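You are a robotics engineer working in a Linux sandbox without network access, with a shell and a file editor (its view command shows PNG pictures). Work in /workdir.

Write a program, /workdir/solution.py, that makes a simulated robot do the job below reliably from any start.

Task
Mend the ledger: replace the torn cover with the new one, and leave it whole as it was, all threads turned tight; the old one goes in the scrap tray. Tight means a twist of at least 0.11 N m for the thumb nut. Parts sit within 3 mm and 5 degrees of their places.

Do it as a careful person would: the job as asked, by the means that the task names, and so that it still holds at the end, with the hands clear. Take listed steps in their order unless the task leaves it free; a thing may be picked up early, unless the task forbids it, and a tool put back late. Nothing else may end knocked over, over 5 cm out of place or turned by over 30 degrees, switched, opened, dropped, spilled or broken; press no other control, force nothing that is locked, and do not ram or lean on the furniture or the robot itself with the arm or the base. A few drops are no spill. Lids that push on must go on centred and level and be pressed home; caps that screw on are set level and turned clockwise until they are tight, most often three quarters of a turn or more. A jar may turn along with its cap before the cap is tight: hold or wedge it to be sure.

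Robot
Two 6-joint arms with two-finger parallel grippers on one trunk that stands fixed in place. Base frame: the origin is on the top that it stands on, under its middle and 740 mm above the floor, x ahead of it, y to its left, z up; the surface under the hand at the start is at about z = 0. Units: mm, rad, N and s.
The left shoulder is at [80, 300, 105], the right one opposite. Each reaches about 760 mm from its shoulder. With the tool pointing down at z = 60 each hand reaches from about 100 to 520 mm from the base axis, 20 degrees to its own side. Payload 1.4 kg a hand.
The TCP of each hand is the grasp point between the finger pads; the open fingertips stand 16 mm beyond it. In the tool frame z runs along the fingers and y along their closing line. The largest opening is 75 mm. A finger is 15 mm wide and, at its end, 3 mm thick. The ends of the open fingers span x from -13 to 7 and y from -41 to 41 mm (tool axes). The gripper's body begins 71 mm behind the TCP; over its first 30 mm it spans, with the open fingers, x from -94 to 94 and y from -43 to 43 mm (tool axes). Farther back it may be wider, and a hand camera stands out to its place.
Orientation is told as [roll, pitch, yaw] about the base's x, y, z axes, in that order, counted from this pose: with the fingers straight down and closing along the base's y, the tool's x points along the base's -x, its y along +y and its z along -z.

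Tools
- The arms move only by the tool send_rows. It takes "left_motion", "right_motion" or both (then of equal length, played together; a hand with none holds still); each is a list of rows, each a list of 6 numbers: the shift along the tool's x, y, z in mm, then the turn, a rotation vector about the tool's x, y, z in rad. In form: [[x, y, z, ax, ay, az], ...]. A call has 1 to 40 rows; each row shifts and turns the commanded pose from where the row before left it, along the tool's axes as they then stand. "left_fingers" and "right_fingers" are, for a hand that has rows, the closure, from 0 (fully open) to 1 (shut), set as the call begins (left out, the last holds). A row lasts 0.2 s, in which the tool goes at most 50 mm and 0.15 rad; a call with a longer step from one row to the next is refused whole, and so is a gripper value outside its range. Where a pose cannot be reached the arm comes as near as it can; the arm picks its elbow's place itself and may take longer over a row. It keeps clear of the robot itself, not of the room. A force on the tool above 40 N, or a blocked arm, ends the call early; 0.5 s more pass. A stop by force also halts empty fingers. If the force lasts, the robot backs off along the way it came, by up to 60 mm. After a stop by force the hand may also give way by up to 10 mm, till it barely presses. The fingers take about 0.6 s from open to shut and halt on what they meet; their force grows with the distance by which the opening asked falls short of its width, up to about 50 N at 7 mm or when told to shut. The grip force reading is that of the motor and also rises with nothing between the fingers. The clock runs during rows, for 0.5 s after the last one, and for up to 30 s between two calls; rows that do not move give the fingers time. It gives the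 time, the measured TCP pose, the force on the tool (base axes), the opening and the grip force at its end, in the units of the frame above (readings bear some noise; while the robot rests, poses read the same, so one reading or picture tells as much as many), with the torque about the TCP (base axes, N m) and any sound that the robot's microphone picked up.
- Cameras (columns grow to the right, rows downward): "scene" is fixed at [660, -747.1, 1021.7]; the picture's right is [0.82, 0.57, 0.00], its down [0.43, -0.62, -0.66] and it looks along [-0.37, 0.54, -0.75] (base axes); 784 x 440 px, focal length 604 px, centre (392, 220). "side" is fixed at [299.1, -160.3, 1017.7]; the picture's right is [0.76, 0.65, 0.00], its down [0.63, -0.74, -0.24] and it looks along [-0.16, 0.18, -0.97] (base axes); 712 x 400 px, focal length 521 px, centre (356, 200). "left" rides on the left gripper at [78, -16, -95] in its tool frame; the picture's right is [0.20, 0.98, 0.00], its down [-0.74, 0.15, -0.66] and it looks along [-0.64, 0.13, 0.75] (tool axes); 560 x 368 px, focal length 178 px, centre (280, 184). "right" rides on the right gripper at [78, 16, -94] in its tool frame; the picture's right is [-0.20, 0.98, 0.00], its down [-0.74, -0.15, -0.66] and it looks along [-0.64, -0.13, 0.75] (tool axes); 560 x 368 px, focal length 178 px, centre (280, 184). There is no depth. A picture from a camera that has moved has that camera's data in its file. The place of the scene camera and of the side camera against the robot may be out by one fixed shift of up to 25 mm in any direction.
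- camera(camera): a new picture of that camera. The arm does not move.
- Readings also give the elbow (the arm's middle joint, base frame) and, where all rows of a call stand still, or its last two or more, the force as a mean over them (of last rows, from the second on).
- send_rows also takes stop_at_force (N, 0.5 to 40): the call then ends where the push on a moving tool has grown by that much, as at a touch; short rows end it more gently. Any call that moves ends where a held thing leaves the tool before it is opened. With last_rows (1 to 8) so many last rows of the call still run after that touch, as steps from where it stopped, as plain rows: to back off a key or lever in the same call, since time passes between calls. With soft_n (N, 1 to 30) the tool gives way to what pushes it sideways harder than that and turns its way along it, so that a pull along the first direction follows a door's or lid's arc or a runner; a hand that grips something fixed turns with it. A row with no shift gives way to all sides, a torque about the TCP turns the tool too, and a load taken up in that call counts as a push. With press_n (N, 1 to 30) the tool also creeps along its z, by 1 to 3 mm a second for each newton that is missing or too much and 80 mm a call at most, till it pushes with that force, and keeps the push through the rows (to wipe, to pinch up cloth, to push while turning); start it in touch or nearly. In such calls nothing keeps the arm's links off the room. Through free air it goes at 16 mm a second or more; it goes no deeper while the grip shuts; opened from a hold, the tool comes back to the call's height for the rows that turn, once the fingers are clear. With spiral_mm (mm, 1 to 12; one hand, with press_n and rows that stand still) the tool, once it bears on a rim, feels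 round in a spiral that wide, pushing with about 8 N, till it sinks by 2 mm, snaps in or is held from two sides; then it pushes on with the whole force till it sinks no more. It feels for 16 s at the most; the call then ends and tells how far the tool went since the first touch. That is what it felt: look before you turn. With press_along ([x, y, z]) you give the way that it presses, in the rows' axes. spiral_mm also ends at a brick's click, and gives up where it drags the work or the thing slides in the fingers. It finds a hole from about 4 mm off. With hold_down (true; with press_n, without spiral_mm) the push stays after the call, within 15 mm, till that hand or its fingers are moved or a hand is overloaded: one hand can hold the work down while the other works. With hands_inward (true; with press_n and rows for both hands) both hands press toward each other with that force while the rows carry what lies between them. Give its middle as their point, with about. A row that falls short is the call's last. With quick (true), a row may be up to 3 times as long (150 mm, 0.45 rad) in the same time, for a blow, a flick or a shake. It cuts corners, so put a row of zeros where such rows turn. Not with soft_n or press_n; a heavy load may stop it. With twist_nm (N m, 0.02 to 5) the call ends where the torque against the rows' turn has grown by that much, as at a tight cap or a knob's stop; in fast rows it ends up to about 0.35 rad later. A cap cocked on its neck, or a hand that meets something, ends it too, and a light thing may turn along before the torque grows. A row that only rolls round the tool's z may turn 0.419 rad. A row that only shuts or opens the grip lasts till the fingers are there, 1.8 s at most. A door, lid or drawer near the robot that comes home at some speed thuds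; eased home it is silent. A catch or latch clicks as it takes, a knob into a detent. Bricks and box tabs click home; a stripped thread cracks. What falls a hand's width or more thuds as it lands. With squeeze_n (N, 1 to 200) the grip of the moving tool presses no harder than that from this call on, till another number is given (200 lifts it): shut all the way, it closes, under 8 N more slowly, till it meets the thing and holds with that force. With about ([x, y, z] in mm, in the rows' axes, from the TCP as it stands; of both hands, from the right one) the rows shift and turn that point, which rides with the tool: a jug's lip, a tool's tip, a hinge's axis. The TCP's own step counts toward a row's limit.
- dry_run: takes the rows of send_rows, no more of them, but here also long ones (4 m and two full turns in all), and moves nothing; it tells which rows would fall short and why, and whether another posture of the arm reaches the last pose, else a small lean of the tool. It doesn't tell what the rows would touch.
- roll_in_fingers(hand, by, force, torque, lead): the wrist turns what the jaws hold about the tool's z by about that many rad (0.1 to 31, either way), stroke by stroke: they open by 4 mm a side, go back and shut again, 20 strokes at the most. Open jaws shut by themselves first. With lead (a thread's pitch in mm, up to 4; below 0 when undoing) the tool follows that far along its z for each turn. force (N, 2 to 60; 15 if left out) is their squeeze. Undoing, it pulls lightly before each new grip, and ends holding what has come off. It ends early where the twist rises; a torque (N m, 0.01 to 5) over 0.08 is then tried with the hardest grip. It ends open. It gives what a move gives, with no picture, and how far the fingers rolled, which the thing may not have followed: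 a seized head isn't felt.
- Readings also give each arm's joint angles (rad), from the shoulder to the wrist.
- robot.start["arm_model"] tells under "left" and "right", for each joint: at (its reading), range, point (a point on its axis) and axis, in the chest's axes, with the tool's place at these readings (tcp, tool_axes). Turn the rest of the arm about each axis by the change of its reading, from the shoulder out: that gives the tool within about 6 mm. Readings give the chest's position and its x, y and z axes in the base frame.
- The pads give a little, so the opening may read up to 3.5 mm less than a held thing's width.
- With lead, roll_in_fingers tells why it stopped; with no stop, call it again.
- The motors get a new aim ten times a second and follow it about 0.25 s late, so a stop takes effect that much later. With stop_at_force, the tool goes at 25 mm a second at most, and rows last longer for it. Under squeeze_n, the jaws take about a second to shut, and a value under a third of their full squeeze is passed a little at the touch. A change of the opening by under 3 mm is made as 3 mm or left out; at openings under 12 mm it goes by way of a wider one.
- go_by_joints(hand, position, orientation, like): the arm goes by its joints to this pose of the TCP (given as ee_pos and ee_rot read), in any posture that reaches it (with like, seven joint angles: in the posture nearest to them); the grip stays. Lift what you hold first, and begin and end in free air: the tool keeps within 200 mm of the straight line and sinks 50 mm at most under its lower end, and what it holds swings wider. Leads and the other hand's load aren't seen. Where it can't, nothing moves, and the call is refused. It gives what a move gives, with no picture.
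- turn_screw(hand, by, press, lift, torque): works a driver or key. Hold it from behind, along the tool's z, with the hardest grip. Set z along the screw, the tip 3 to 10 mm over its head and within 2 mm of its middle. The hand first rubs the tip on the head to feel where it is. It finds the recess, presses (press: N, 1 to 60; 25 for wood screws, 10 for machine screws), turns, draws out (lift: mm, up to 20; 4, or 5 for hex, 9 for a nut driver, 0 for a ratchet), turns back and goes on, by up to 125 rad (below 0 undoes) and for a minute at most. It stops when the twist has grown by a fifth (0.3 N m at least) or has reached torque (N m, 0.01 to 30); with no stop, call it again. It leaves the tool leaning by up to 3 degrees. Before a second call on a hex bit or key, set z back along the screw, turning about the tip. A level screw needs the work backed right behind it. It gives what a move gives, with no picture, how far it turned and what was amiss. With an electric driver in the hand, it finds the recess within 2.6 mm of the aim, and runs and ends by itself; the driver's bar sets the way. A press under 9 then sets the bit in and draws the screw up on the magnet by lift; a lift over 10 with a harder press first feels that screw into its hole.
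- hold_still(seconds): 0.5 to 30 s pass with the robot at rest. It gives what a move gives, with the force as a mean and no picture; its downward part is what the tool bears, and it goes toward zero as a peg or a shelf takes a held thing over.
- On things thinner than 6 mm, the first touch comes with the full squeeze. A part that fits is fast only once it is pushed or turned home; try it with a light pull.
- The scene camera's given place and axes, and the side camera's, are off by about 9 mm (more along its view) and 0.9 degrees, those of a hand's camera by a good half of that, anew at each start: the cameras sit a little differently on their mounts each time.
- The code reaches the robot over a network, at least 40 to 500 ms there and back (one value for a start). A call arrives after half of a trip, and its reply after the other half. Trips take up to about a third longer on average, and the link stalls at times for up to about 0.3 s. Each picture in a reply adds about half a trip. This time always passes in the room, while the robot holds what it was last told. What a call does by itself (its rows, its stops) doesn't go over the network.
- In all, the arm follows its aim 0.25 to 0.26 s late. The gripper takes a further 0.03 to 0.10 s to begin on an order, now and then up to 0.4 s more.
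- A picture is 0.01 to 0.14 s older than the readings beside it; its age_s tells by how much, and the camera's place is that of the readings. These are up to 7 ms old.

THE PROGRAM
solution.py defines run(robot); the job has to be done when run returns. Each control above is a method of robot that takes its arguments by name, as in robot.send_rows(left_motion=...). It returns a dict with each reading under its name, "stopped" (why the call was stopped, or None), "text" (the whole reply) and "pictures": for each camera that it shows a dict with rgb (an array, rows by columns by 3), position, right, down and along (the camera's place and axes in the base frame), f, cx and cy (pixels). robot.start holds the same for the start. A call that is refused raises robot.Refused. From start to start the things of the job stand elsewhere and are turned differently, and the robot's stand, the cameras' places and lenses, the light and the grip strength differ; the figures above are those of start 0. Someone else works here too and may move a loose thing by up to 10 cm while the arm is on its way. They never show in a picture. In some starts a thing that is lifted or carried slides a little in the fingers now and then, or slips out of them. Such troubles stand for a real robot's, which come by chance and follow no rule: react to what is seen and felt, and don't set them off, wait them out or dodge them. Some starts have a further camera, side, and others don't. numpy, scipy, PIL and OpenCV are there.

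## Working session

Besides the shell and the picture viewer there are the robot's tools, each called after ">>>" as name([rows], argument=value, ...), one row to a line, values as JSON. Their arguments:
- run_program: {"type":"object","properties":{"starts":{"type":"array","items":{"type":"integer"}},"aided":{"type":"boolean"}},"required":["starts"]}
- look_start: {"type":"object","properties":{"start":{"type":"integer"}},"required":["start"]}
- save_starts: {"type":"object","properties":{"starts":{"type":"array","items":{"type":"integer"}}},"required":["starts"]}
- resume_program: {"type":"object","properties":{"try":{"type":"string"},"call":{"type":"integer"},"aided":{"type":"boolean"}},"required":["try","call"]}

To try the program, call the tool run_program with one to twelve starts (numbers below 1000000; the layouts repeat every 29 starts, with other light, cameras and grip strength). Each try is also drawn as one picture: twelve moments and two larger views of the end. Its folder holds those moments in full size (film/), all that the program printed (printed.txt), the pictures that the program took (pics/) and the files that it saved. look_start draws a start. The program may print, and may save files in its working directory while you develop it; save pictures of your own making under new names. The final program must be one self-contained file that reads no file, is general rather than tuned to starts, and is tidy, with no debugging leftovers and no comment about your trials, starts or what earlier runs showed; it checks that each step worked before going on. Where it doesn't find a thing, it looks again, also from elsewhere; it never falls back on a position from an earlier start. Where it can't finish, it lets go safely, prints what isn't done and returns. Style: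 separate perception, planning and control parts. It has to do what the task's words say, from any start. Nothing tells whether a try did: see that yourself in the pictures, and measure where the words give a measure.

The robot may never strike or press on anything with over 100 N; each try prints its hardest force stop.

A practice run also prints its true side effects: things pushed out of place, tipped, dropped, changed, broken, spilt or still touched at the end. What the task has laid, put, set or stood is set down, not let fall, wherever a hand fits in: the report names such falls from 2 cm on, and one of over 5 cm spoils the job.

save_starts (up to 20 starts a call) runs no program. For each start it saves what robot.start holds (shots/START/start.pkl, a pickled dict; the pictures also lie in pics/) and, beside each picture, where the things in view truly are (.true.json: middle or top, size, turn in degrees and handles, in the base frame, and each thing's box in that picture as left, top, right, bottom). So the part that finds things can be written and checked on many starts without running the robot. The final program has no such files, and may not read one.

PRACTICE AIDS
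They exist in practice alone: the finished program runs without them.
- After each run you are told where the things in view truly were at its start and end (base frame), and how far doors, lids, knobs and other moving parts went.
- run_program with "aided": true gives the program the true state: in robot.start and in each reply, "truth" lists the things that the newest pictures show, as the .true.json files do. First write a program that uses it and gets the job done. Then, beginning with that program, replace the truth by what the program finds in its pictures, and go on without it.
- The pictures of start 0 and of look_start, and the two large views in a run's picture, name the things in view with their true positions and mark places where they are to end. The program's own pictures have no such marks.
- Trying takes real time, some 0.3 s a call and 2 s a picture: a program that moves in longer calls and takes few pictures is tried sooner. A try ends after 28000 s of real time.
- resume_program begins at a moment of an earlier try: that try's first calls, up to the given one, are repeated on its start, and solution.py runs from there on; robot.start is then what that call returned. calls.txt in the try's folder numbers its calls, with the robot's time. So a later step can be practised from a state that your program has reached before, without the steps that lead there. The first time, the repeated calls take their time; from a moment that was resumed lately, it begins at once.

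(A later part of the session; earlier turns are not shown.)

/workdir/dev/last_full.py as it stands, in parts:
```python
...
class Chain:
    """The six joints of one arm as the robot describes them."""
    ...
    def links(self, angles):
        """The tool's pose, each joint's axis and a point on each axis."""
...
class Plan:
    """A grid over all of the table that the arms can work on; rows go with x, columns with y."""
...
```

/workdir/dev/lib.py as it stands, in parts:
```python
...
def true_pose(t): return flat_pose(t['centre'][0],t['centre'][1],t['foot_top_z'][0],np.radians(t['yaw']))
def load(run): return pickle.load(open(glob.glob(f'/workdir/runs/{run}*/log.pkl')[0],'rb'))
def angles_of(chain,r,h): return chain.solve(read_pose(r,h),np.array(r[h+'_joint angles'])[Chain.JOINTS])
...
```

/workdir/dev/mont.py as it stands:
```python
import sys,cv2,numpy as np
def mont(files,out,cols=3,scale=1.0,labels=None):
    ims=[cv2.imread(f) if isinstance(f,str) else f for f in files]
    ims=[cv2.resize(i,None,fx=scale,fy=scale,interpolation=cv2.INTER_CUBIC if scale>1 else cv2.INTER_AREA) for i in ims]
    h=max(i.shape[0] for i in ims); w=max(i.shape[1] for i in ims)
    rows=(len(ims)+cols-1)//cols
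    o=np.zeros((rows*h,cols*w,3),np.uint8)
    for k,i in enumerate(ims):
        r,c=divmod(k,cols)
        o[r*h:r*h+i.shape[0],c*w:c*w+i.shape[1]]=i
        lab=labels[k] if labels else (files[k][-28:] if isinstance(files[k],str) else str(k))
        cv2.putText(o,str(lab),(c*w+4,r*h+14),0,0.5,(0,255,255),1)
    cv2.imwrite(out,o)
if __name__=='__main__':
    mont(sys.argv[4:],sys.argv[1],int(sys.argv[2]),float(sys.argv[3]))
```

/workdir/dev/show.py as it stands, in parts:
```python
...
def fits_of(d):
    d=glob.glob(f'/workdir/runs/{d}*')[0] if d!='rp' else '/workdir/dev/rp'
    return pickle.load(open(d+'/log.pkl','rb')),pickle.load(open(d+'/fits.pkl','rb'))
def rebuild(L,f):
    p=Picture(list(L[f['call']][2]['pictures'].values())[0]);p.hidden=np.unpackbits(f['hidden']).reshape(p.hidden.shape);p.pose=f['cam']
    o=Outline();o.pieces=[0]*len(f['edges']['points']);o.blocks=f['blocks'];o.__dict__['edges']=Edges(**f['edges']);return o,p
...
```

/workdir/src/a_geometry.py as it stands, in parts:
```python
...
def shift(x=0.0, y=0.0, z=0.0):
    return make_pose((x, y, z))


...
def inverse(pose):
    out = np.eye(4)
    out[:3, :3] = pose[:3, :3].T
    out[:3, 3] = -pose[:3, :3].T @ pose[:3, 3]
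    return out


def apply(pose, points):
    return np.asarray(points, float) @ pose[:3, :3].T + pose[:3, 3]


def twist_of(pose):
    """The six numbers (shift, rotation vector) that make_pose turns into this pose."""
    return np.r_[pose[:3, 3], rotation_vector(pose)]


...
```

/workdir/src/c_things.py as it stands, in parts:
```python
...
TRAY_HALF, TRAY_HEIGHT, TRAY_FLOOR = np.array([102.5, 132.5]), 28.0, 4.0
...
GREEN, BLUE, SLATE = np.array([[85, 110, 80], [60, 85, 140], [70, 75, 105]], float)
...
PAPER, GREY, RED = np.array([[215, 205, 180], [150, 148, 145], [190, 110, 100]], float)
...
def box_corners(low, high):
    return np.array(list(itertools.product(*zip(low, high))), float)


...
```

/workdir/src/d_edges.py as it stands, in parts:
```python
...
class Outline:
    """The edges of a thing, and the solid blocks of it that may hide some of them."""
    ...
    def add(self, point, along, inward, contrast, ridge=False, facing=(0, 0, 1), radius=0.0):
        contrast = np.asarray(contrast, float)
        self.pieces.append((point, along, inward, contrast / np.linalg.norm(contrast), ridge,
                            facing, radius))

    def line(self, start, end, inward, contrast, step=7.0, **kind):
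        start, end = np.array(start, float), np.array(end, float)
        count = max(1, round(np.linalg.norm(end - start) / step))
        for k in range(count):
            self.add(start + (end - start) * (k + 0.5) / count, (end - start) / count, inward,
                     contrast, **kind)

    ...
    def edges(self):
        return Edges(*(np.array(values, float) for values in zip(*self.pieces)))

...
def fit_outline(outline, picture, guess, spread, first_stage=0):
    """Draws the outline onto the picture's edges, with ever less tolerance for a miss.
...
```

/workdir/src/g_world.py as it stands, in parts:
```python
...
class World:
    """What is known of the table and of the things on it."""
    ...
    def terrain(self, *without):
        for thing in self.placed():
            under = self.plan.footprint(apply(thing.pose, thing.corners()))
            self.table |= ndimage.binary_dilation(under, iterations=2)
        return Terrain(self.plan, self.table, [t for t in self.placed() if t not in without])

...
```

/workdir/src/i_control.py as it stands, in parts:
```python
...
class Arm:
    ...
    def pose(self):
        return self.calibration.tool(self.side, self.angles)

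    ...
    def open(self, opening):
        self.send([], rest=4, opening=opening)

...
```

View /workdir/view/m.png

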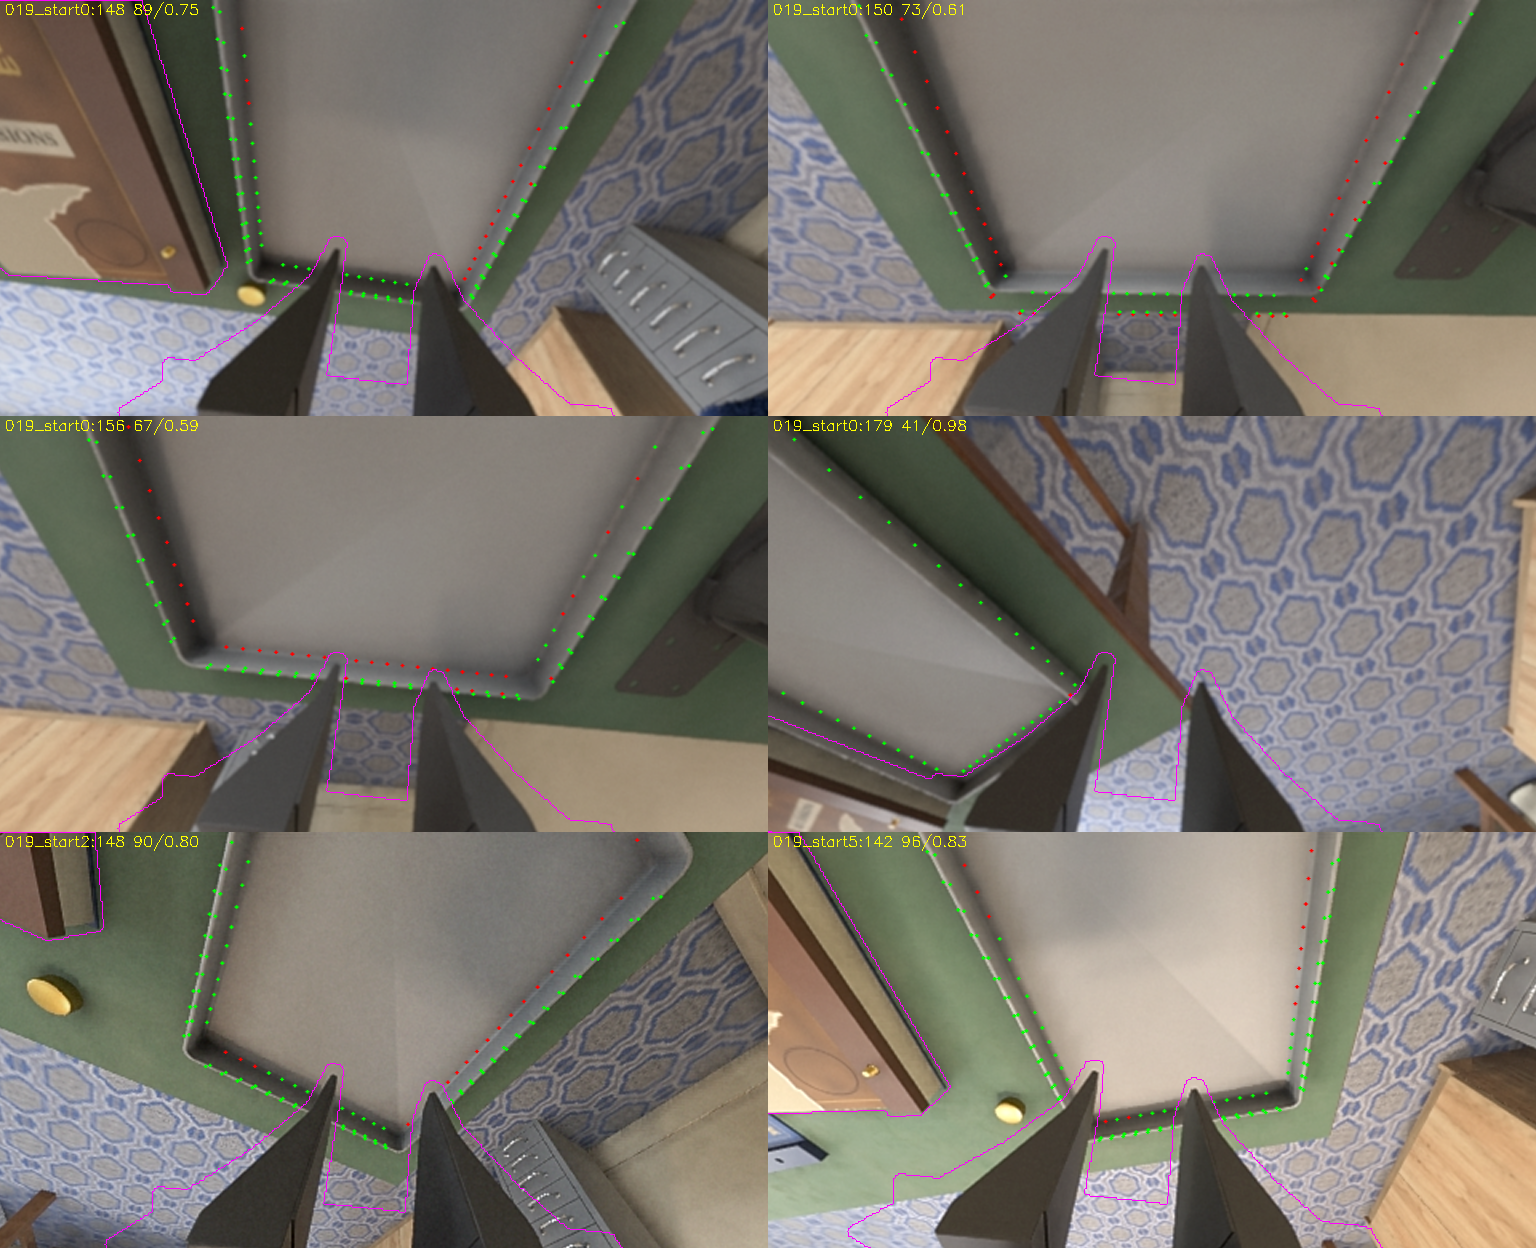

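```bash
cd /workdir/dev; grep -l leant ../runs/*/trace.txt; python - <<'EOF'
from lib import *
L=load('019_start0');ch={h:Chain(L[0][2],h) for h in('left','right')}
for i in (232,233,299,300,519,520):
    n,k,r=L[i]
    if 'right_ee_pos' not in r: print(i,n);continue
    q=angles_of(ch['right'],r,'right');T,ax,pts=ch['right'].links(q)
    print(i,n,r['right_ee_pos'],r['right_ee_rot'],q,'elbow',r['right_elbow'],'pts',pts[2:].round().tolist(), [l for l in r['text'].split('\n') if 'leant' in l], r['stopped'])
for run in sorted(glob.glob('/workdir/runs/0*')):
    try: L=pickle.load(open(run+'/log.pkl','rb'))
    except Exception as e: continue
    S={}
    for n,k,r in L:
        for t in r.get('truth') or []:
            if 'nut' in t['name'] or 'cover' in t['name']: continue
            S.setdefault(t['name'],[]).append((*t['centre'][:2],t['yaw']))
    print(run[-10:],{n:np.ptp(np.array(v),axis=0).round(1).tolist() for n,v in S.items() if np.ptp(np.array(v),axis=0).max()>0})
print(list(S))
EOF
```

```text
../runs/019_start0/trace.txt
232 send_rows [282.0, -356.9, 164.4] [-0.007, -0.005, -0.255] [-0.25  0.01  1.66  1.47  1.58  0.01] elbow [81.9, -305.0, 368.9] pts [[82.0, -305.0, 369.0], [324.0, -367.0, 405.0], [362.0, -376.0, 331.0], [324.0, -367.0, 296.0]] [] None
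233 send_rows [-5.0, -153.9, 144.2] [-0.03, 0.025, 1.991] [ 2.01 -0.23  1.96  1.44  1.6   0.02] elbow [77.9, -337.1, 362.0] pts [[78.0, -337.0, 362.0], [-30.0, -110.0, 383.0], [-46.0, -76.0, 308.0], [-28.0, -112.0, 274.0]] ['the right forearm leant on something, up to 17 N'] None
299 send_rows [279.8, -358.2, 163.6] [-0.011, -0.004, -0.246] [-0.25  0.    1.67  1.47  1.58 -0.  ] elbow [80.0, -305.2, 369.0] pts [[80.0, -305.0, 369.0], [322.0, -367.0, 404.0], [361.0, -377.0, 330.0], [322.0, -367.0, 295.0]] [] None
300 send_rows [-7.6, -155.7, 142.9] [-0.026, 0.024, 1.989] [ 2.02 -0.24  1.97  1.44  1.6   0.04] elbow [78.0, -338.1, 362.0] pts [[78.0, -338.0, 362.0], [-32.0, -112.0, 382.0], [-48.0, -78.0, 307.0], [-30.0, -114.0, 273.0]] ['the right forearm leant on something, up to 18 N'] None
519 send_rows [279.1, -359.1, 162.6] [-0.017, 0.002, -0.234] [-0.25  0.01  1.67  1.47  1.59 -0.01] elbow [81.1, -305.0, 368.9] pts [[81.0, -305.0, 369.0], [323.0, -367.0, 403.0], [361.0, -376.0, 329.0], [323.0, -367.0, 293.0]] [] None
520 send_rows [-11.8, -160.6, 141.3] [-0.023, 0.03, 2.005] [ 2.05 -0.24  1.98  1.44  1.59  0.05] elbow [80.2, -338.9, 361.0] pts [[80.0, -338.0, 361.0], [-37.0, -116.0, 380.0], [-54.0, -83.0, 305.0], [-35.0, -118.0, 271.0]] ['the right forearm leant on something, up to 6 N'] NoneTraceback (most recent call last):
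  File "<stdin>", line 15, in <module>
KeyError: 'centre'
```

```bash
cd /workdir/dev; ls -t | head -50; python - <<'EOF'
from lib import *
for run in sorted(glob.glob('/workdir/runs/0*')):
    try: L=pickle.load(open(run+'/log.pkl','rb'))
    except Exception as e: continue
    S={}
    for n,k,r in L:
        for t in r.get('truth') or []:
            if 'nut' in t['name'] or 'cover' in t['name'] or 'centre' not in t: continue
            S.setdefault(t['name'],[]).append((*t['centre'][:2],t['yaw']))
    print(run[-10:],{n:np.ptp(np.array(v),axis=0).round(1).tolist() for n,v in S.items() if np.ptp(np.array(v),axis=0).max()>0})
print(list(S))
EOF
```

```text
show2.py
debug.py
ed.py
z4.py
z3.py
res.py
src_old1
z2.py
raw.py
last_full.py
z1.py
tr.py
rp
exp1.py
t11.py
show.py
replay.py
mk.sh
t10.py
t9.py
t8.py
t7.py
t6.py
t5.py
p010.pkl
t4.py
lib.py
t3c.py
t3b.py
t3.py
obs.pkl
t2.py
t1.py
fing4.py
fing3.py
shape.py
fing2.py
fing.py
e6.py
x0.py
e5.py
e4.py
e3.py
fric.py
armfit.py
fits2.pkl
geom.py
fitall.txt
fits.pkl
fitall.py
003_start0 {'pocket volume': [0.0, 162.0, 180.0]}
004_start0 {'post-bound ledger': [1.0, 0.0, 0.0], 'pocket volume': [0.0, 162.0, 180.0]}
04_start12 {'pocket volume': [0.0, 162.0, 180.0]}
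004_start4 {'pocket volume': [0.0, 162.0, 180.0]}
005_start1 {'pocket volume': [0.0, 162.0, 180.0]}
05_start12 {'pocket volume': [0.0, 162.0, 180.0]}
005_start4 {'pocket volume': [0.0, 162.0, 180.0]}
007_start4 {'pocket volume': [0.0, 162.0, 180.0]}
008_start4 {'post-bound ledger': [1.0, 2.0, 1.0], 'pocket volume': [0.0, 162.0, 180.0]}
009_start4 {'post-bound ledger': [3.0, 4.0, 1.0], 'pocket volume': [0.0, 162.0, 180.0]}
010_start4 {'post-bound ledger': [0.0, 0.0, 1.0], 'pocket volume': [0.0, 162.0, 180.0]}
011_start4 {'post-bound ledger': [0.0, 0.0, 1.0], 'pocket volume': [0.0, 162.0, 180.0]}
012_start4 {'post-bound ledger': [2.0, 4.0, 2.0], 'pocket volume': [0.0, 162.0, 180.0]}
013_start4 {'post-bound ledger': [1.0, 1.0, 1.0], 'pocket volume': [0.0, 162.0, 180.0]}
013_start5 {'post-bound ledger': [41.0, 57.0, 43.0], 'pocket volume': [0.0, 162.0, 180.0]}
016_start4 {'post-bound ledger': [0.0, 0.0, 1.0], 'pocket volume': [0.0, 162.0, 180.0], 'picture card': [3.0, 1.0, 1.0]}
017_start4 {'post-bound ledger': [2.0, 1.0, 2.0], 'pocket volume': [0.0, 162.0, 180.0]}
019_start0 {'post-bound ledger': [3.0, 3.0, 2.0], 'pocket volume': [0.0, 162.0, 180.0], 'picture card': [1.0, 1.0, 0.0]}
019_start1 {'post-bound ledger': [1.0, 8.0, 3.0], 'scrap tray': [0.0, 1.0, 0.0], 'pocket volume': [0.0, 162.0, 180.0]}
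019_start2 {'post-bound ledger': [1.0, 7.0, 3.0], 'pocket volume': [0.0, 544.0, 180.0], 'picture card': [5.0, 0.0, 1.0]}
019_start3 {'post-bound ledger': [2.0, 2.0, 1.0], 'pocket volume': [1.0, 544.0, 180.0]}
019_start5 {'post-bound ledger': [1.0, 3.0, 1.0], 'pocket volume': [1.0, 490.0, 180.0]}
019_start6 {'post-bound ledger': [1.0, 4.0, 2.0], 'pocket volume': [0.0, 544.0, 180.0], 'picture card': [1.0, 0.0, 0.0]}
['post-bound ledger', 'scrap tray', 'pocket volume', 'sorting stand', 'teak book case', 'picture card']
```

```bash
cd /workdir/dev; ls ../runs/019_start3; python - <<'EOF'
from lib import *
for run in ('019_start2','019_start3','019_start5'):
    L=load(run);seen={}
    for i,(n,k,r) in enumerate(L):
        for t in r.get('truth') or []:
            if t['name'] in('pocket volume','picture card'):
                key=(t['name'],tuple(t['centre']),t['yaw'],t.get('tilt'))
                if key not in seen: seen[key]=i
    print(run,[(k,v) for k,v in seen.items()])
print([t for t in L[0][2]['truth'] if t['name'] in ('picture card','sorting stand','teak book case')])
EOF
cat t11.py | head -60
```

```text
calls.txt
film
film.png
fits.pkl
log.pkl
pics
printed.txt
snap.pkl
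solution.py
table.npy
trace.txt
019_start2 [(('pocket volume', (305.0, -334.0, 62.0), 90.0, 0), 0), (('pocket volume', (305.0, -388.0, 62.0), 90.0, 0), 0), (('pocket volume', (305.0, -442.0, 62.0), -90.0, 0), 0), (('pocket volume', (305.0, -496.0, 62.0), 90.0, 0), 0), (('picture card', (-4.0, -660.0, 133.0), 90.0, 0), 22), (('picture card', (-9.0, -660.0, 133.0), 91.0, 0), 261), (('pocket volume', (305.0, -824.0, 62.0), 90.0, 0), 261), (('pocket volume', (305.0, -878.0, 62.0), 90.0, 0), 262)]
019_start3 [(('pocket volume', (255.0, -484.0, 62.0), 90.0, 0), 0), (('pocket volume', (255.0, -538.0, 62.0), 90.0, 0), 0), (('pocket volume', (255.0, -592.0, 62.0), -90.0, 0), 0), (('pocket volume', (255.0, -646.0, 62.0), 90.0, 0), 0), (('picture card', (-54.0, -810.0, 133.0), 90.0, 0), 209), (('pocket volume', (255.0, -974.0, 62.0), 90.0, 0), 209), (('pocket volume', (255.0, -594.0, 62.0), -90.0, 3), 211), (('pocket volume', (255.0, -595.0, 62.0), -90.0, 3), 212), (('pocket volume', (255.0, -542.0, 62.0), 90.0, 6), 275), (('pocket volume', (256.0, -593.0, 62.0), -90.0, 0), 275), (('pocket volume', (255.0, -537.0, 62.0), 90.0, 0), 276), (('pocket volume', (256.0, -593.0, 62.0), -89.0, 0), 276), (('pocket volume', (255.0, -1028.0, 62.0), 90.0, 0), 278)]
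019_start5 [(('pocket volume', (305.0, -534.0, 62.0), 90.0, 0), 0), (('pocket volume', (305.0, -588.0, 62.0), 90.0, 0), 0), (('pocket volume', (305.0, -642.0, 62.0), -90.0, 0), 0), (('pocket volume', (305.0, -696.0, 62.0), 90.0, 0), 0), (('picture card', (-4.0, -860.0, 133.0), 90.0, 0), 175), (('pocket volume', (305.0, -1024.0, 62.0), 90.0, 0), 175), (('pocket volume', (305.0, -589.0, 62.0), 90.0, 1), 177), (('pocket volume', (305.0, -644.0, 62.0), -90.0, 2), 177), (('pocket volume', (305.0, -644.0, 62.0), -90.0, 1), 250), (('pocket volume', (304.0, -589.0, 62.0), 89.0, 0), 390), (('pocket volume', (305.0, -535.0, 62.0), 90.0, 0), 392)]
[{'name': 'sorting stand', 'centre': [305.0, -615.0, 19.0], 'size': [205.0, 130.0, 38.0], 'yaw': 90.0, 'tilt': 0, 'foot_top_z': [0.0, 38.0]}]
from show import *
from shape import tune
L,F=fits_of('rp')
def tray(g):
    x,y,z,ri,fi,fz=g;o=Outline()
    for way in (1,-1):
        for (d,h,c,far) in((0,z,GREY-GREEN,0),(ri,z,-GREY,1),(fi,fz,GREY,1)):
            o.line(((x-d)*way,14-y,h),((x-d)*way,y-14,h),(-way,0,0),c,step=10,facing=(-way,0,-.05) if far else (0,0,1))
            o.line((14-x,(y-d)*way,h),(x-14,(y-d)*way,h),(0,-way,0),c,step=10,facing=(0,-way,-.05) if far else (0,0,1))
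    return o
T=flat_pose(246.3,248.2,0,np.radians(90.8));D=[]
for c in(2,4,6,8,12,14,32,34,36,38,40,42,80):
    f=[f for f in F if f['call']==c][-1];o,p=rebuild(L,f);D.append(dict(pics=[(p,())],X0=inverse(p.pose)@T,spread=[2,2,1,.005,.005,.01]))
g,s=tune(D,tray,np.array([102.5,132.5,28,3,4,4]),np.array([1,1,.3,2,3,1]),first=1);print(g,s,[round(float(d.get('q',0)),2) for d in D])
ims=[draw(tray(g),d['pics'][0][0],d['X'],1.4,1.3,(0,0,560,200)) for d in D[:6]]
for c,crop in((32,(270,0,410,140)),(34,(200,60,440,210))):
    f=max([f for f in F if f['call']==c],key=lambda f:f['matched']);o,p=rebuild(L,f);ims.append(draw(o,p,f['pose'],3,1.2,(crop[0],crop[1],crop[0]+260,crop[1]+93)))
    e,n,m,w=misses(o,p,f['pose']);k=(np.abs(e.points[:,0]-82.5)<.1);n,pl,s=edge_candidates(p,e,f['pose'],3);print((pl[:,0]-(p.project(apply(f['pose'],e.points))*n).sum(1))[k][::3],s[k,0][::3])
mont(ims,'/workdir/view/m.png',2)
```

```bash
cd /workdir/dev; cat > terr.py <<'EOF'
from lib import *
ims=[];lab=[]
for run in sys.argv[1:]:
    d=glob.glob(f'/workdir/runs/{run}*')[0];S=pickle.load(open(d+'/snap.pkl','rb'));k=sorted(S)[int(__import__('os').environ.get('K',1))];s=S[k]
    w=World(None);w.table=s['table'];w.nut_heights=s['heights']
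    for t,v in zip([w.torn,w.new,w.ledger,w.tray]+w.nuts,s['things']): vars(t).update(v)
    T=w.terrain();im=np.zeros((*T.heights.shape,3),np.uint8);im[w.table]=(60,120,60);im[T.heights>0]=(200,200,200);im[T.heights>100]=(60,60,220);im[T.room>28]=(60,180,60)
    im=cv2.resize(im,None,fx=2,fy=2,interpolation=0)
    L=load(run);seen={}
    for n,_,r in L:
        for t in r.get('truth') or []:
            if t['name'] in('pocket volume','sorting stand','teak book case'): seen[(t['name'],round(t['centre'][1]/20))]=t
    for t in seen.values():
        c=apply(true_pose(t),box_corners((-t['size'][0]/2,-t['size'][1]/2,0),(t['size'][0]/2,t['size'][1]/2,0)));cv2.polylines(im,[cv2.convexHull(((c[:,:2]-Plan.LOW)/2.5)[:,::-1].astype(np.int32))],True,(0,255,255))
    ims.append(im[::-1,::-1].copy());lab.append(run)
mont(ims,'/workdir/view/m.png',3,1,lab)
EOF
python terr.py 019_start0 019_start1 019_start2 019_start3 019_start5 019_start6
```

```text
(no output)
```

View /workdir/view/m.png

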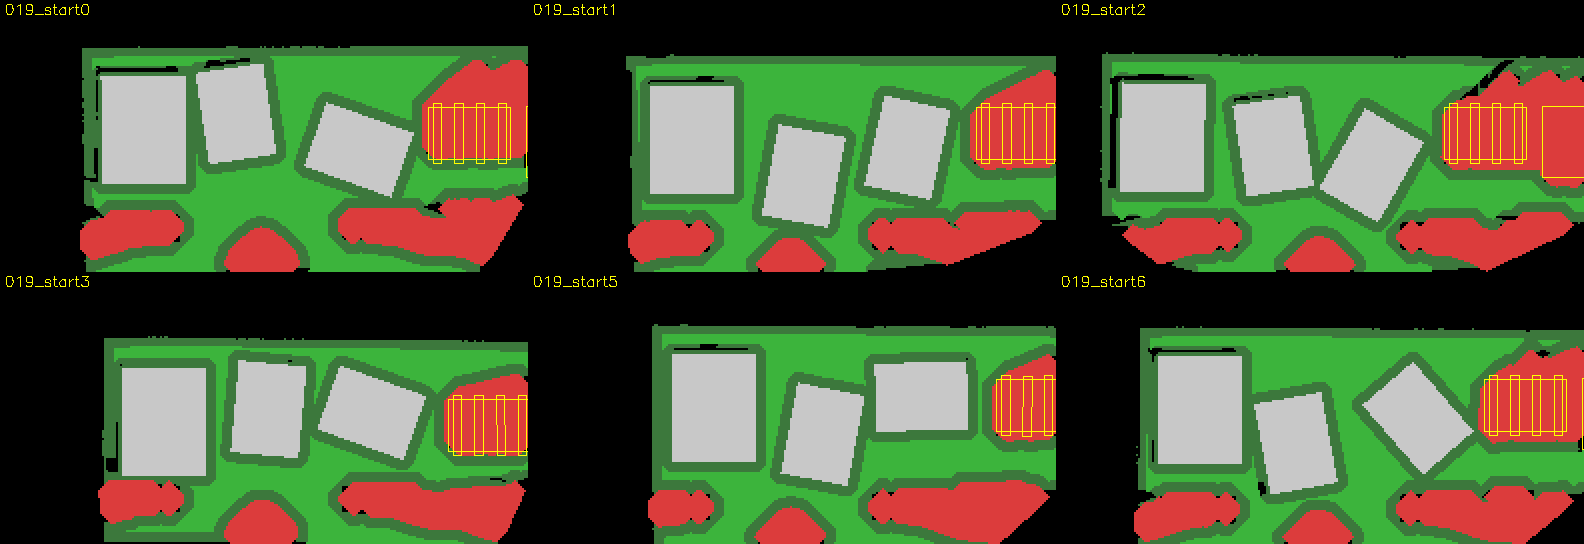

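```bash
cd /workdir/dev; cat > tray_t.py <<'EOF'
from show import *
import re
def views():
    out=[]
    for s in (0,1,2,3,5,6):
        run=f'019_start{s}';L,F=fits_of(run);tr=open(f'/workdir/runs/{run}/trace.txt').read().split('\n')
        offs=[]
        for l in tr:
            m=re.match(r'\s*(\d+) sight l torn cover True \((\S+) (\S+) 27.0 .*<(\S+) (\S+) 27',l)
            if m and int(m[1])>30: offs.append((float(m[2])-float(m[4]),float(m[3])-float(m[5])))
        t=[t for t in L[0][2]['truth'] if 'tray' in t['name']][0];ref=shift(np.median(offs,0)[0],0)@true_pose(t)
        stop=min(int(l.split()[0]) for l in tr if 'scrap tray is not' in l)
        calls=sorted({f['call'] for f in F if len(f['edges']['points'])==len(old.edges.points) and f['call']<=stop and list(L[f['call']][2]['pictures'])==['left']})
        for c in calls:
            f=[f for f in F if f['call']==c and len(f['edges']['points'])==len(old.edges.points)][0];o,p=rebuild(L,f);out.append((s,c,p,ref,c==stop))
    return out
def old_outline():
    outline = Outline()
    for inset, z, contrast in ((0.3, 27.5, GREY - GREEN), (3.2, 27.5, -GREY), (6.0, 7.0, GREY)):
        x, y = TRAY_HALF - inset
        for way in (1, -1):
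            for start, end, inward in (((x * way, 12 - y, z), (x * way, y - 12, z), (-way, 0, 0)),
                                       ((12 - x, y * way, z), (x - 12, y * way, z), (0, -way, 0))):
                outline.line(start, end, inward, contrast, step=12, facing=inward if inset > 1 else (0, 0, 1))
    return outline
old=old_outline()
def new(c1=(1,-1,1),c2=(1,-2,1),zf=2,inner=False,i1=.3,i2=.3,z1=27.5):
    o=Outline()
    for inset,z,c,sg in ((i1,z1,c1,1),(i2,zf,c2,-1))+(((3.2,27.5,-GREY,1),) if inner else ()):
        x,y=TRAY_HALF-inset
        for way in (1,-1):
            for start,end,inward in(((x*way,12-y,z),(x*way,y-12,z),(-way,0,0)),((12-x,y*way,z),(x-12,y*way,z),(0,-way,0))):
                o.line(start,end,inward,c,step=8,facing=np.multiply(inward,sg))
    return o
V=views()
if __name__=='__main__':
    O=[old,new(),new((1,-2,1)),new((1,-1.5,1))]
    for s,c,p,ref,last in V:
        row=[]
        for o in O:
            f=fit_outline(o,p,inverse(p.pose)@ref@shift(3,-3),(8,8,1.5,.006,.006,.04),0);e=twist_of(inverse(ref)@p.pose@f.pose)
            row.append('%3d/%.2f%s %5.1f %5.1f %4.1f'%(f.matched,f.share,' F'[int(f.is_firm)],e[0],e[1],np.degrees(e[5])))
        print(s,'%3d'%c,'*' if last else ' ',' | '.join(row))
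EOF
python tray_t.py
```

```text
0   2    96/0.85F   1.3   3.0  0.5 |  56/1.00F   1.5   2.3  0.4 |  44/0.79F   1.7   3.6  0.4 |  56/1.00F   1.5   2.4  0.4
0   4    56/0.76F   2.7   5.5 -0.2 |  24/0.52F   5.2  27.4  0.5 |  29/0.57F   5.4   2.6  0.1 |  29/0.56F   4.6   1.3  0.4
0   6    24/0.80F   3.7   6.6  0.4 |   8/0.27    3.0   1.3  0.6 |   8/0.28    3.0   2.5 -0.1 |   8/0.27    3.0   1.5  0.5
0   8    50/0.68F   1.9   3.8  0.4 |  22/0.34    3.8  -3.9  0.5 |  10/0.16    2.9   2.2  0.1 |  15/0.23    4.0  -2.2  0.7
0  10   133/0.87F   3.6   2.8  0.5 |  67/0.93F   2.9  36.5  0.4 |  61/0.69F   3.2   5.8  0.5 |  70/0.77    3.1   2.6  0.4
0 148    88/0.75F   1.3   3.0  0.4 |  59/1.00F   1.6   1.6  0.3 |  44/0.75F   1.6   3.6  0.5 |  59/1.00F   1.6   1.9  0.3
0 150    74/0.63F  25.2   1.1  0.5 |  59/1.00F   1.3   1.1  0.4 |  57/0.97F   1.5   1.3  0.6 |  59/1.00F   1.3   1.1  0.4
0 154    89/0.78F   1.7   2.6  0.4 |  55/0.98F   1.9  27.1  0.2 |  39/0.68F   2.4   2.8  0.4 |  57/1.00F   2.1   1.1  0.2
0 156    66/0.58F   1.3   0.4  0.5 |  56/1.00F   1.8   0.8  0.5 |  56/1.00F   2.4   1.1  0.6 |  56/1.00F   1.9   0.8  0.5
0 158    19/0.79F   0.9  -1.4  0.3 |   6/0.26    3.0  -2.0  0.5 |   7/0.29    3.0  -1.8  0.8 |   6/0.26    3.0  -1.9  0.6
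0 160     6/1.00   -0.1   0.9 -0.4 |   0/0.00    3.0  -3.0  0.0 |   0/0.00    3.0  -3.0  0.0 |   0/0.00    3.0  -3.0  0.0
0 169    85/0.70F   1.6   4.3  0.5 |  58/1.00F   1.8   0.9  0.2 |  40/0.68F   2.0   4.0  0.3 |  58/1.00F   1.8   1.3  0.2
0 171    69/0.63F   1.3   0.5  0.4 |  56/1.00F   1.8   0.7  0.5 |  54/0.98F   2.1   1.1  0.5 |  56/1.00F   1.8   0.7  0.5
0 173    10/0.91    0.7   2.1  0.2 |   1/0.07    3.0  -2.0  0.1 |   1/0.07    3.0  -1.6  0.2 |   1/0.07    3.0  -1.9  0.1
0 175     0/0.00    3.0  -3.0  0.0 |   1/0.25    3.0  -1.2  0.2 |   1/0.25    3.0  -0.6  0.3 |   1/0.25    3.0  -1.1  0.2
0 177    18/0.82    9.0   1.4  0.3 |   2/0.09    3.0  -0.3  0.3 |   2/0.09    3.0   0.1  0.3 |   2/0.09    3.0  -0.3  0.3
0 179    30/0.97    1.7  -3.0  0.4 |   0/0.00    3.0  -3.0  0.0 |   0/0.00    3.0  -3.0  0.0 |   0/0.00    3.0  -3.0  0.0
0 196 *  33/0.92    4.5  -2.9  0.5 |  18/1.00    2.1  -3.0  0.5 |  18/1.00    2.2  -3.0  0.4 |  18/1.00    2.1  -3.0  0.5
1   2    92/0.85F   0.2   4.6  0.5 |  55/1.00F   0.7   3.7  0.4 |  53/0.96F   1.2   4.8  0.3 |  55/1.00F   0.8   3.8  0.4
1   4   108/0.89F   1.0   4.9  0.3 |  61/1.00F   0.2   4.4  0.3 |  56/0.90F  -0.2   6.2  0.4 |  61/1.00F   0.2   4.6  0.3
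1   6    59/0.82F  -1.0   4.9  0.7 |  24/0.46F   0.5  31.4  0.7 |  23/0.43    0.7   3.4  0.2 |  24/0.45    0.4   4.0  0.3
1   8    52/0.85F  -0.1   4.9  0.6 |  18/0.30    0.5  -3.0  0.3 |  18/0.30    0.5  -3.0  0.3 |  18/0.30    0.5  -3.0  0.3
1  10    98/0.80F   1.5   4.3  0.4 |  51/0.69F   1.2  34.3  0.4 |  55/0.71F   1.8   5.7  0.4 |  52/0.69F   1.3  34.2  0.4
1 144    87/0.81F   1.3   2.6  0.2 |  55/1.00F   1.4   1.4  0.1 |  55/1.00F   1.7   3.3  0.2 |  55/1.00F   1.5   1.7  0.1
1 161 *  35/0.90    7.1  -2.8  0.1 |  18/1.00    3.5  -3.0  0.0 |  18/1.00    3.6  -3.0  0.0 |  18/1.00    3.5  -3.0  0.0
2   2    76/0.77F  19.8  -2.6 -0.3 |  55/0.86F  -4.8  -3.5 -0.5 |  52/0.81F  -4.9  -2.6 -0.4 |  56/0.88F  -4.8  -3.4 -0.5
2   4    48/0.87F  -5.8  -2.3 -0.4 |  28/0.65F  -3.9  -5.1 -0.4 |  30/0.71F  -3.7  -4.3 -0.5 |  29/0.67F  -3.9  -5.0 -0.4
2   6    14/0.93   -3.7  -5.0 -0.6 |   6/0.30   -3.7  -5.1 -0.2 |   4/0.21   -3.4  -5.0 -1.0 |   6/0.30   -3.7  -4.9 -0.2
2   8    35/0.69F  -4.1  -3.6 -0.1 |  28/0.56F  -4.3  -3.7 -0.2 |  17/0.34F  -4.2  -3.8 -0.2 |  24/0.48F  -4.2  -3.7 -0.2
2  10    88/0.81F  -4.6  -2.1 -0.4 |  48/0.54   -4.1  -5.4 -0.4 |  50/0.68F  -4.3  -2.7 -0.4 |  49/0.55   -4.1  -5.2 -0.4
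2 148    92/0.81F  -4.6  -1.0 -0.4 |  58/1.00F  -4.0  -1.8 -0.5 |  56/0.98F  -4.0  -0.1 -0.4 |  58/1.00F  -4.0  -1.6 -0.5
2 150    95/0.81F  -5.4  -1.0 -0.4 |  59/1.00F  -5.2  -0.8 -0.3 |  59/1.00F  -5.0  -0.8 -0.2 |  59/1.00F  -5.2  -0.8 -0.3
2 166 *  40/1.00    1.7  -2.1 -0.4 |  19/1.00   -3.6  -3.0 -0.3 |  19/1.00   -3.5  -3.0 -0.3 |  19/1.00   -3.6  -3.0 -0.3
3   2    69/0.77F   1.8   2.4 -0.6 |  47/1.00F   2.3   1.9 -0.7 |  46/0.98F   2.7   2.6 -0.8 |  47/1.00F   2.4   2.0 -0.7
3   4    97/0.94F   0.9   0.6 -0.7 |  53/1.00F   0.7  -0.7 -0.6 |  45/0.85F   0.2   0.4 -0.6 |  53/1.00F   0.7  -0.6 -0.6
3   6    32/0.70F  -2.2  -0.4  1.2 |  15/0.42    3.0  24.8 -0.7 |  15/0.38    3.0  -2.9 -0.9 |  14/0.36    3.0  -3.9 -0.4
3   8    71/0.76F  -0.9  -1.4 -0.6 |  51/0.61F  -1.7  34.8  0.2 |  40/0.48F  -0.2  -1.2 -0.3 |  46/0.56F  -0.6  -4.7 -0.4
3  10   115/0.85F   2.5   3.3 -0.5 |  61/1.00F   2.8  29.2 -0.5 |  64/1.00F   2.7   2.8 -0.5 |  60/0.98F   2.8  29.2 -0.5
3 139   104/0.89F  -1.6   1.3 -0.4 |  56/0.98F  -1.4  25.4 -0.5 |  58/0.97F  -1.5   0.9 -0.5 |  59/1.00F  -1.6  -0.7 -0.5
3 154 *  38/0.90    2.2  -4.6 -0.6 |  20/1.00   -1.1  -3.0 -0.5 |  20/1.00   -1.2  -3.0 -0.6 |  20/1.00   -1.1  -3.0 -0.5
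5   2    77/0.97F  -1.3  -0.1 -0.1 |  53/1.00F  -1.4  -1.3 -0.2 |  50/0.94F  -0.9  -0.4 -0.2 |  53/1.00F  -1.3  -1.2 -0.2
5   4   116/0.89F  -1.6  -1.1 -0.1 |  62/1.00F  -1.6  22.5 -0.3 |  66/1.00F  -1.6  -1.1 -0.2 |  66/1.00F  -1.7  -2.2 -0.3
5   6   116/0.89F  -1.3  -1.3 -0.3 |  58/0.92F  -1.4  29.2 -0.3 |  65/1.00F  -1.6  -0.7 -0.1 |  65/1.00F  -1.5  -1.8 -0.2
5   8    71/0.93F  -2.9   3.9 -0.3 |  21/0.32   -1.5  -3.0 -0.0 |  21/0.32   -1.5  -3.0 -0.0 |  21/0.32   -1.5  -3.0 -0.0
5  10   123/0.93F  -0.9  -0.6 -0.1 |  58/0.74F  -1.2  29.6 -0.2 |  57/1.00F  -0.9  -0.2 -0.2 |  58/0.74F  -1.1  29.5 -0.2
5 142    97/0.84F  -1.6  -0.6  0.0 |  53/1.00F  -1.5  31.3 -0.2 |  57/1.00F  -1.4  -0.3 -0.2 |  57/1.00F  -1.5  -1.5 -0.2
5 158 *  39/0.93    3.7  -2.8 -0.2 |  20/1.00   -0.3  -3.0 -0.2 |  20/1.00   -0.3  -3.0 -0.3 |  20/1.00   -0.3  -3.0 -0.2
6   2   104/0.90F   0.0  -0.1  0.1 |  58/1.00F   0.2  -1.1 -0.1 |  58/1.00F   0.3  -0.6  0.0 |  58/1.00F   0.2  -1.1 -0.1
6   4    83/0.93F  -3.6   3.0 -0.1 |  35/0.60F  -0.1  23.4 -0.1 |  40/0.63F  -0.2   0.4 -0.1 |  43/0.68F  -0.5  -0.6 -0.1
6   6    36/0.78F   0.3  -0.6 -0.2 |  14/0.33    3.0  -1.3 -0.1 |  16/0.37F  -0.2  -0.4 -0.8 |  14/0.33    3.0  -1.2 -0.1
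6   8    56/0.82F  -1.7   4.6 -0.2 |  32/0.47F   0.8   0.3 -0.2 |  20/0.29F   1.4  -1.0 -0.3 |  31/0.46F   0.7  -0.5 -0.3
6  10   142/0.92F   0.7   0.8  0.0 |  66/0.84F   0.5  31.2 -0.1 |  66/0.93F   0.6   2.4  0.1 |  70/1.00F   0.5  -0.0 -0.0
6 143   100/0.87F   1.3   0.9  0.0 |  57/1.00F   1.5  -0.1 -0.1 |  55/0.98F   1.6   1.1  0.0 |  57/1.00F   1.5   0.0 -0.1
6 155 *  34/0.77F   4.4 -11.1 -0.2 |  19/1.00    1.5  -3.0 -0.2 |  19/1.00    1.6  -3.0 -0.2 |  19/1.00    1.5  -3.0 -0.2
```

```bash
cd /workdir/dev; cat > tray_u.py <<'EOF'
from tray_t import *
def new(c,i=.3,z=27.5,face=-.1):
    o=Outline();x,y=TRAY_HALF-i
    for way in (1,-1):
        for start,end,inward in(((x*way,12-y,z),(x*way,y-12,z),(-way,0,0)),((12-x,y*way,z),(x-12,y*way,z),(0,-way,0))):
            o.line(start,end,inward,c,step=7,facing=np.add(inward,(0,0,face)))
    return o
O=[new((1,-g,1)) for g in (1.5,1.7,1.85)]
for s,c,p,ref,last in V:
    row=[]
    for o in O:
        fs=[fit_outline(o,p,inverse(p.pose)@ref@shift(3+x,-3+y),(18,18,1.5,.006,.006,.15),0) for x in(-14,0,14) for y in(-14,0,14)]
        g=[f for f in fs if f.is_firm and f.share>.8 and f.matched>=30]
        f=max(g or fs,key=lambda f:f.merit);e=twist_of(inverse(ref)@p.pose@f.pose)
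        row.append('%3d/%.2f%s %5.1f %5.1f %4.1f'%(f.matched,f.share,' F'[bool(g)],e[0],e[1],np.degrees(e[5])))
    if any('F' in r for r in row) or last: print(s,'%3d'%c,'*' if last else ' ',' | '.join(row))
EOF
python tray_u.py
```

```text
0   2    65/1.00F   1.5   2.4  0.4 |  65/1.00F   1.6   2.6  0.4 |  65/1.00F   1.6   2.9  0.4
0   4    33/1.00F   4.5   1.4  0.5 |  33/1.00F   4.6   1.6  0.4 |  33/1.00F   4.8   1.9  0.3
0  10    74/0.91F   2.9  37.1  0.4 |  79/0.96    3.1   3.4  0.4 |  83/1.00F   3.1   4.4  0.4
0 148    66/1.00F   1.6   1.9  0.3 |  66/1.00F   1.6   2.1  0.3 |  66/1.00F   1.6   2.5  0.3
0 150    66/1.00F   1.3   1.1  0.4 |  65/1.00F   1.3   1.1  0.5 |  65/1.00F   1.3   1.2  0.5
0 154    65/1.00F   2.1   1.1  0.2 |  65/1.00F   2.1   1.4  0.3 |  65/1.00F   2.2   1.9  0.3
0 156    63/1.00F   1.9   0.8  0.5 |  63/1.00F   1.9   0.8  0.5 |  63/1.00F   2.0   0.9  0.5
0 169    66/1.00F   1.8   1.4  0.2 |  66/1.00F   1.9   1.8  0.2 |  66/1.00F   1.9   2.4  0.2
0 171    62/1.00F   1.9   0.7  0.5 |  62/1.00F   1.9   0.7  0.5 |  62/1.00F   2.0   0.8  0.5
0 196 *  21/1.00    1.9  11.0  0.5 |  21/1.00    1.9  11.0  0.5 |  21/1.00    2.0  11.0  0.5
1   2    63/1.00F   0.8   3.8  0.4 |  63/1.00F   0.8   3.9  0.4 |  63/1.00F   0.9   4.2  0.4
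1   4    38/1.00F   2.0   2.9  0.3 |  38/1.00F   2.1   3.2  0.2 |  38/1.00F   2.2   3.5  0.2
1  10    57/0.86F   1.1  41.8  0.4 |  60/0.98F   1.5   3.7  0.4 |  61/1.00F   1.6   4.4  0.4
1 144    61/1.00F   1.5   1.7  0.1 |  61/1.00F   1.5   2.0  0.1 |  61/1.00F   1.6   2.4  0.2
1 161 *  21/1.00    3.4  -3.0  0.0 |  21/1.00    3.4  -3.0  0.0 |  21/1.00    3.4  -3.0  0.0
2   2    49/1.00F  -3.5  -4.2 -0.5 |  49/1.00F  -3.4  -4.1 -0.5 |  49/1.00F  -3.4  -4.0 -0.5
2  10    41/0.91F  -3.2  36.9 -0.5 |  41/1.00F  -3.4  -5.4 -0.4 |  42/1.00F  -3.3  -4.7 -0.4
2 148    66/1.00F  -4.1  -1.3 -0.4 |  66/1.00F  -4.0  -1.2 -0.4 |  65/1.00F  -4.0  -1.1 -0.4
2 150    67/1.00F  -5.2  -0.8 -0.3 |  67/1.00F  -5.2  -0.8 -0.3 |  67/1.00F  -5.1  -0.8 -0.3
2 166 *  23/1.00   -3.7  11.0 -0.3 |  23/1.00   -3.7  11.0 -0.3 |  23/1.00   -3.7  11.0 -0.3
3   2    53/1.00F   2.4   2.0 -0.7 |  53/1.00F   2.4   2.0 -0.8 |  53/1.00F   2.5   2.1 -0.8
3   4    38/1.00F   1.3  -0.9 -0.8 |  38/1.00F   1.4  -0.8 -0.8 |  37/1.00F   1.5  -0.6 -0.8
3   8    34/1.00F  -0.6  -4.8 -0.4 |  34/1.00F  -1.0  -4.2 -0.6 |  32/0.94F  -1.4  -3.1 -0.7
3  10    67/0.97F   2.8  29.3 -0.6 |  71/0.96F   2.7   0.5 -0.5 |  74/1.00F   2.6   1.3 -0.5
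3 139    68/1.00F  -1.6  -0.7 -0.5 |  68/1.00F  -1.6  -0.4 -0.5 |  68/1.00F  -1.6  -0.0 -0.5
3 154 *  24/1.00   -1.1  11.0 -0.5 |  24/1.00   -1.0  11.0 -0.5 |  24/1.00   -1.0  11.0 -0.5
5   2    39/1.00F  -2.6  -2.1 -0.2 |  39/1.00F  -2.6  -2.0 -0.2 |  39/1.00F  -2.6  -1.9 -0.2
5   4    74/1.00F  -1.7  -2.2 -0.3 |  74/1.00F  -1.7  -2.0 -0.3 |  74/1.00F  -1.7  -1.8 -0.3
5   6    33/0.94F   0.4  35.8 -0.3 |  39/1.00F  -0.1  -3.8 -0.2 |  39/1.00F  -0.1  -3.4 -0.2
5   8    35/0.90F   0.6  40.4  0.2 |  35/0.88F   0.3  40.5  0.1 |  13/1.00   -0.0  -3.0 -0.1
5  10    66/0.76   -1.1  29.9 -0.2 |  66/0.76   -1.1  29.9 -0.2 |  64/1.00F  -1.1  -1.9 -0.2
5 142    65/1.00F  -1.5  -1.5 -0.2 |  65/1.00F  -1.5  -1.4 -0.2 |  65/1.00F  -1.5  -1.1 -0.2
5 158 *  23/1.00   -0.4  -3.0 -0.2 |  23/1.00   -0.4  -3.0 -0.2 |  23/1.00   -0.4  -3.0 -0.2
6   2    66/1.00F   0.2  -1.1 -0.1 |  66/1.00F   0.2  -1.0 -0.0 |  66/1.00F   0.2  -0.9 -0.0
6   4    43/1.00F   0.9  -1.6 -0.1 |  43/1.00F   0.9  -1.4 -0.1 |  43/1.00F   1.0  -1.2 -0.1
6  10    76/0.84F   0.5  31.5 -0.0 |  79/0.99F   0.5   0.4 -0.0 |  80/1.00F   0.5   0.9 -0.0
6 143    65/1.00F   1.5   0.0 -0.1 |  65/1.00F   1.5   0.1 -0.1 |  65/1.00F   1.5   0.3 -0.1
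6 155 *  23/1.00    1.4  11.0 -0.1 |  23/1.00    1.5  11.0 -0.1 |  23/1.00    1.5  11.0 -0.1
```

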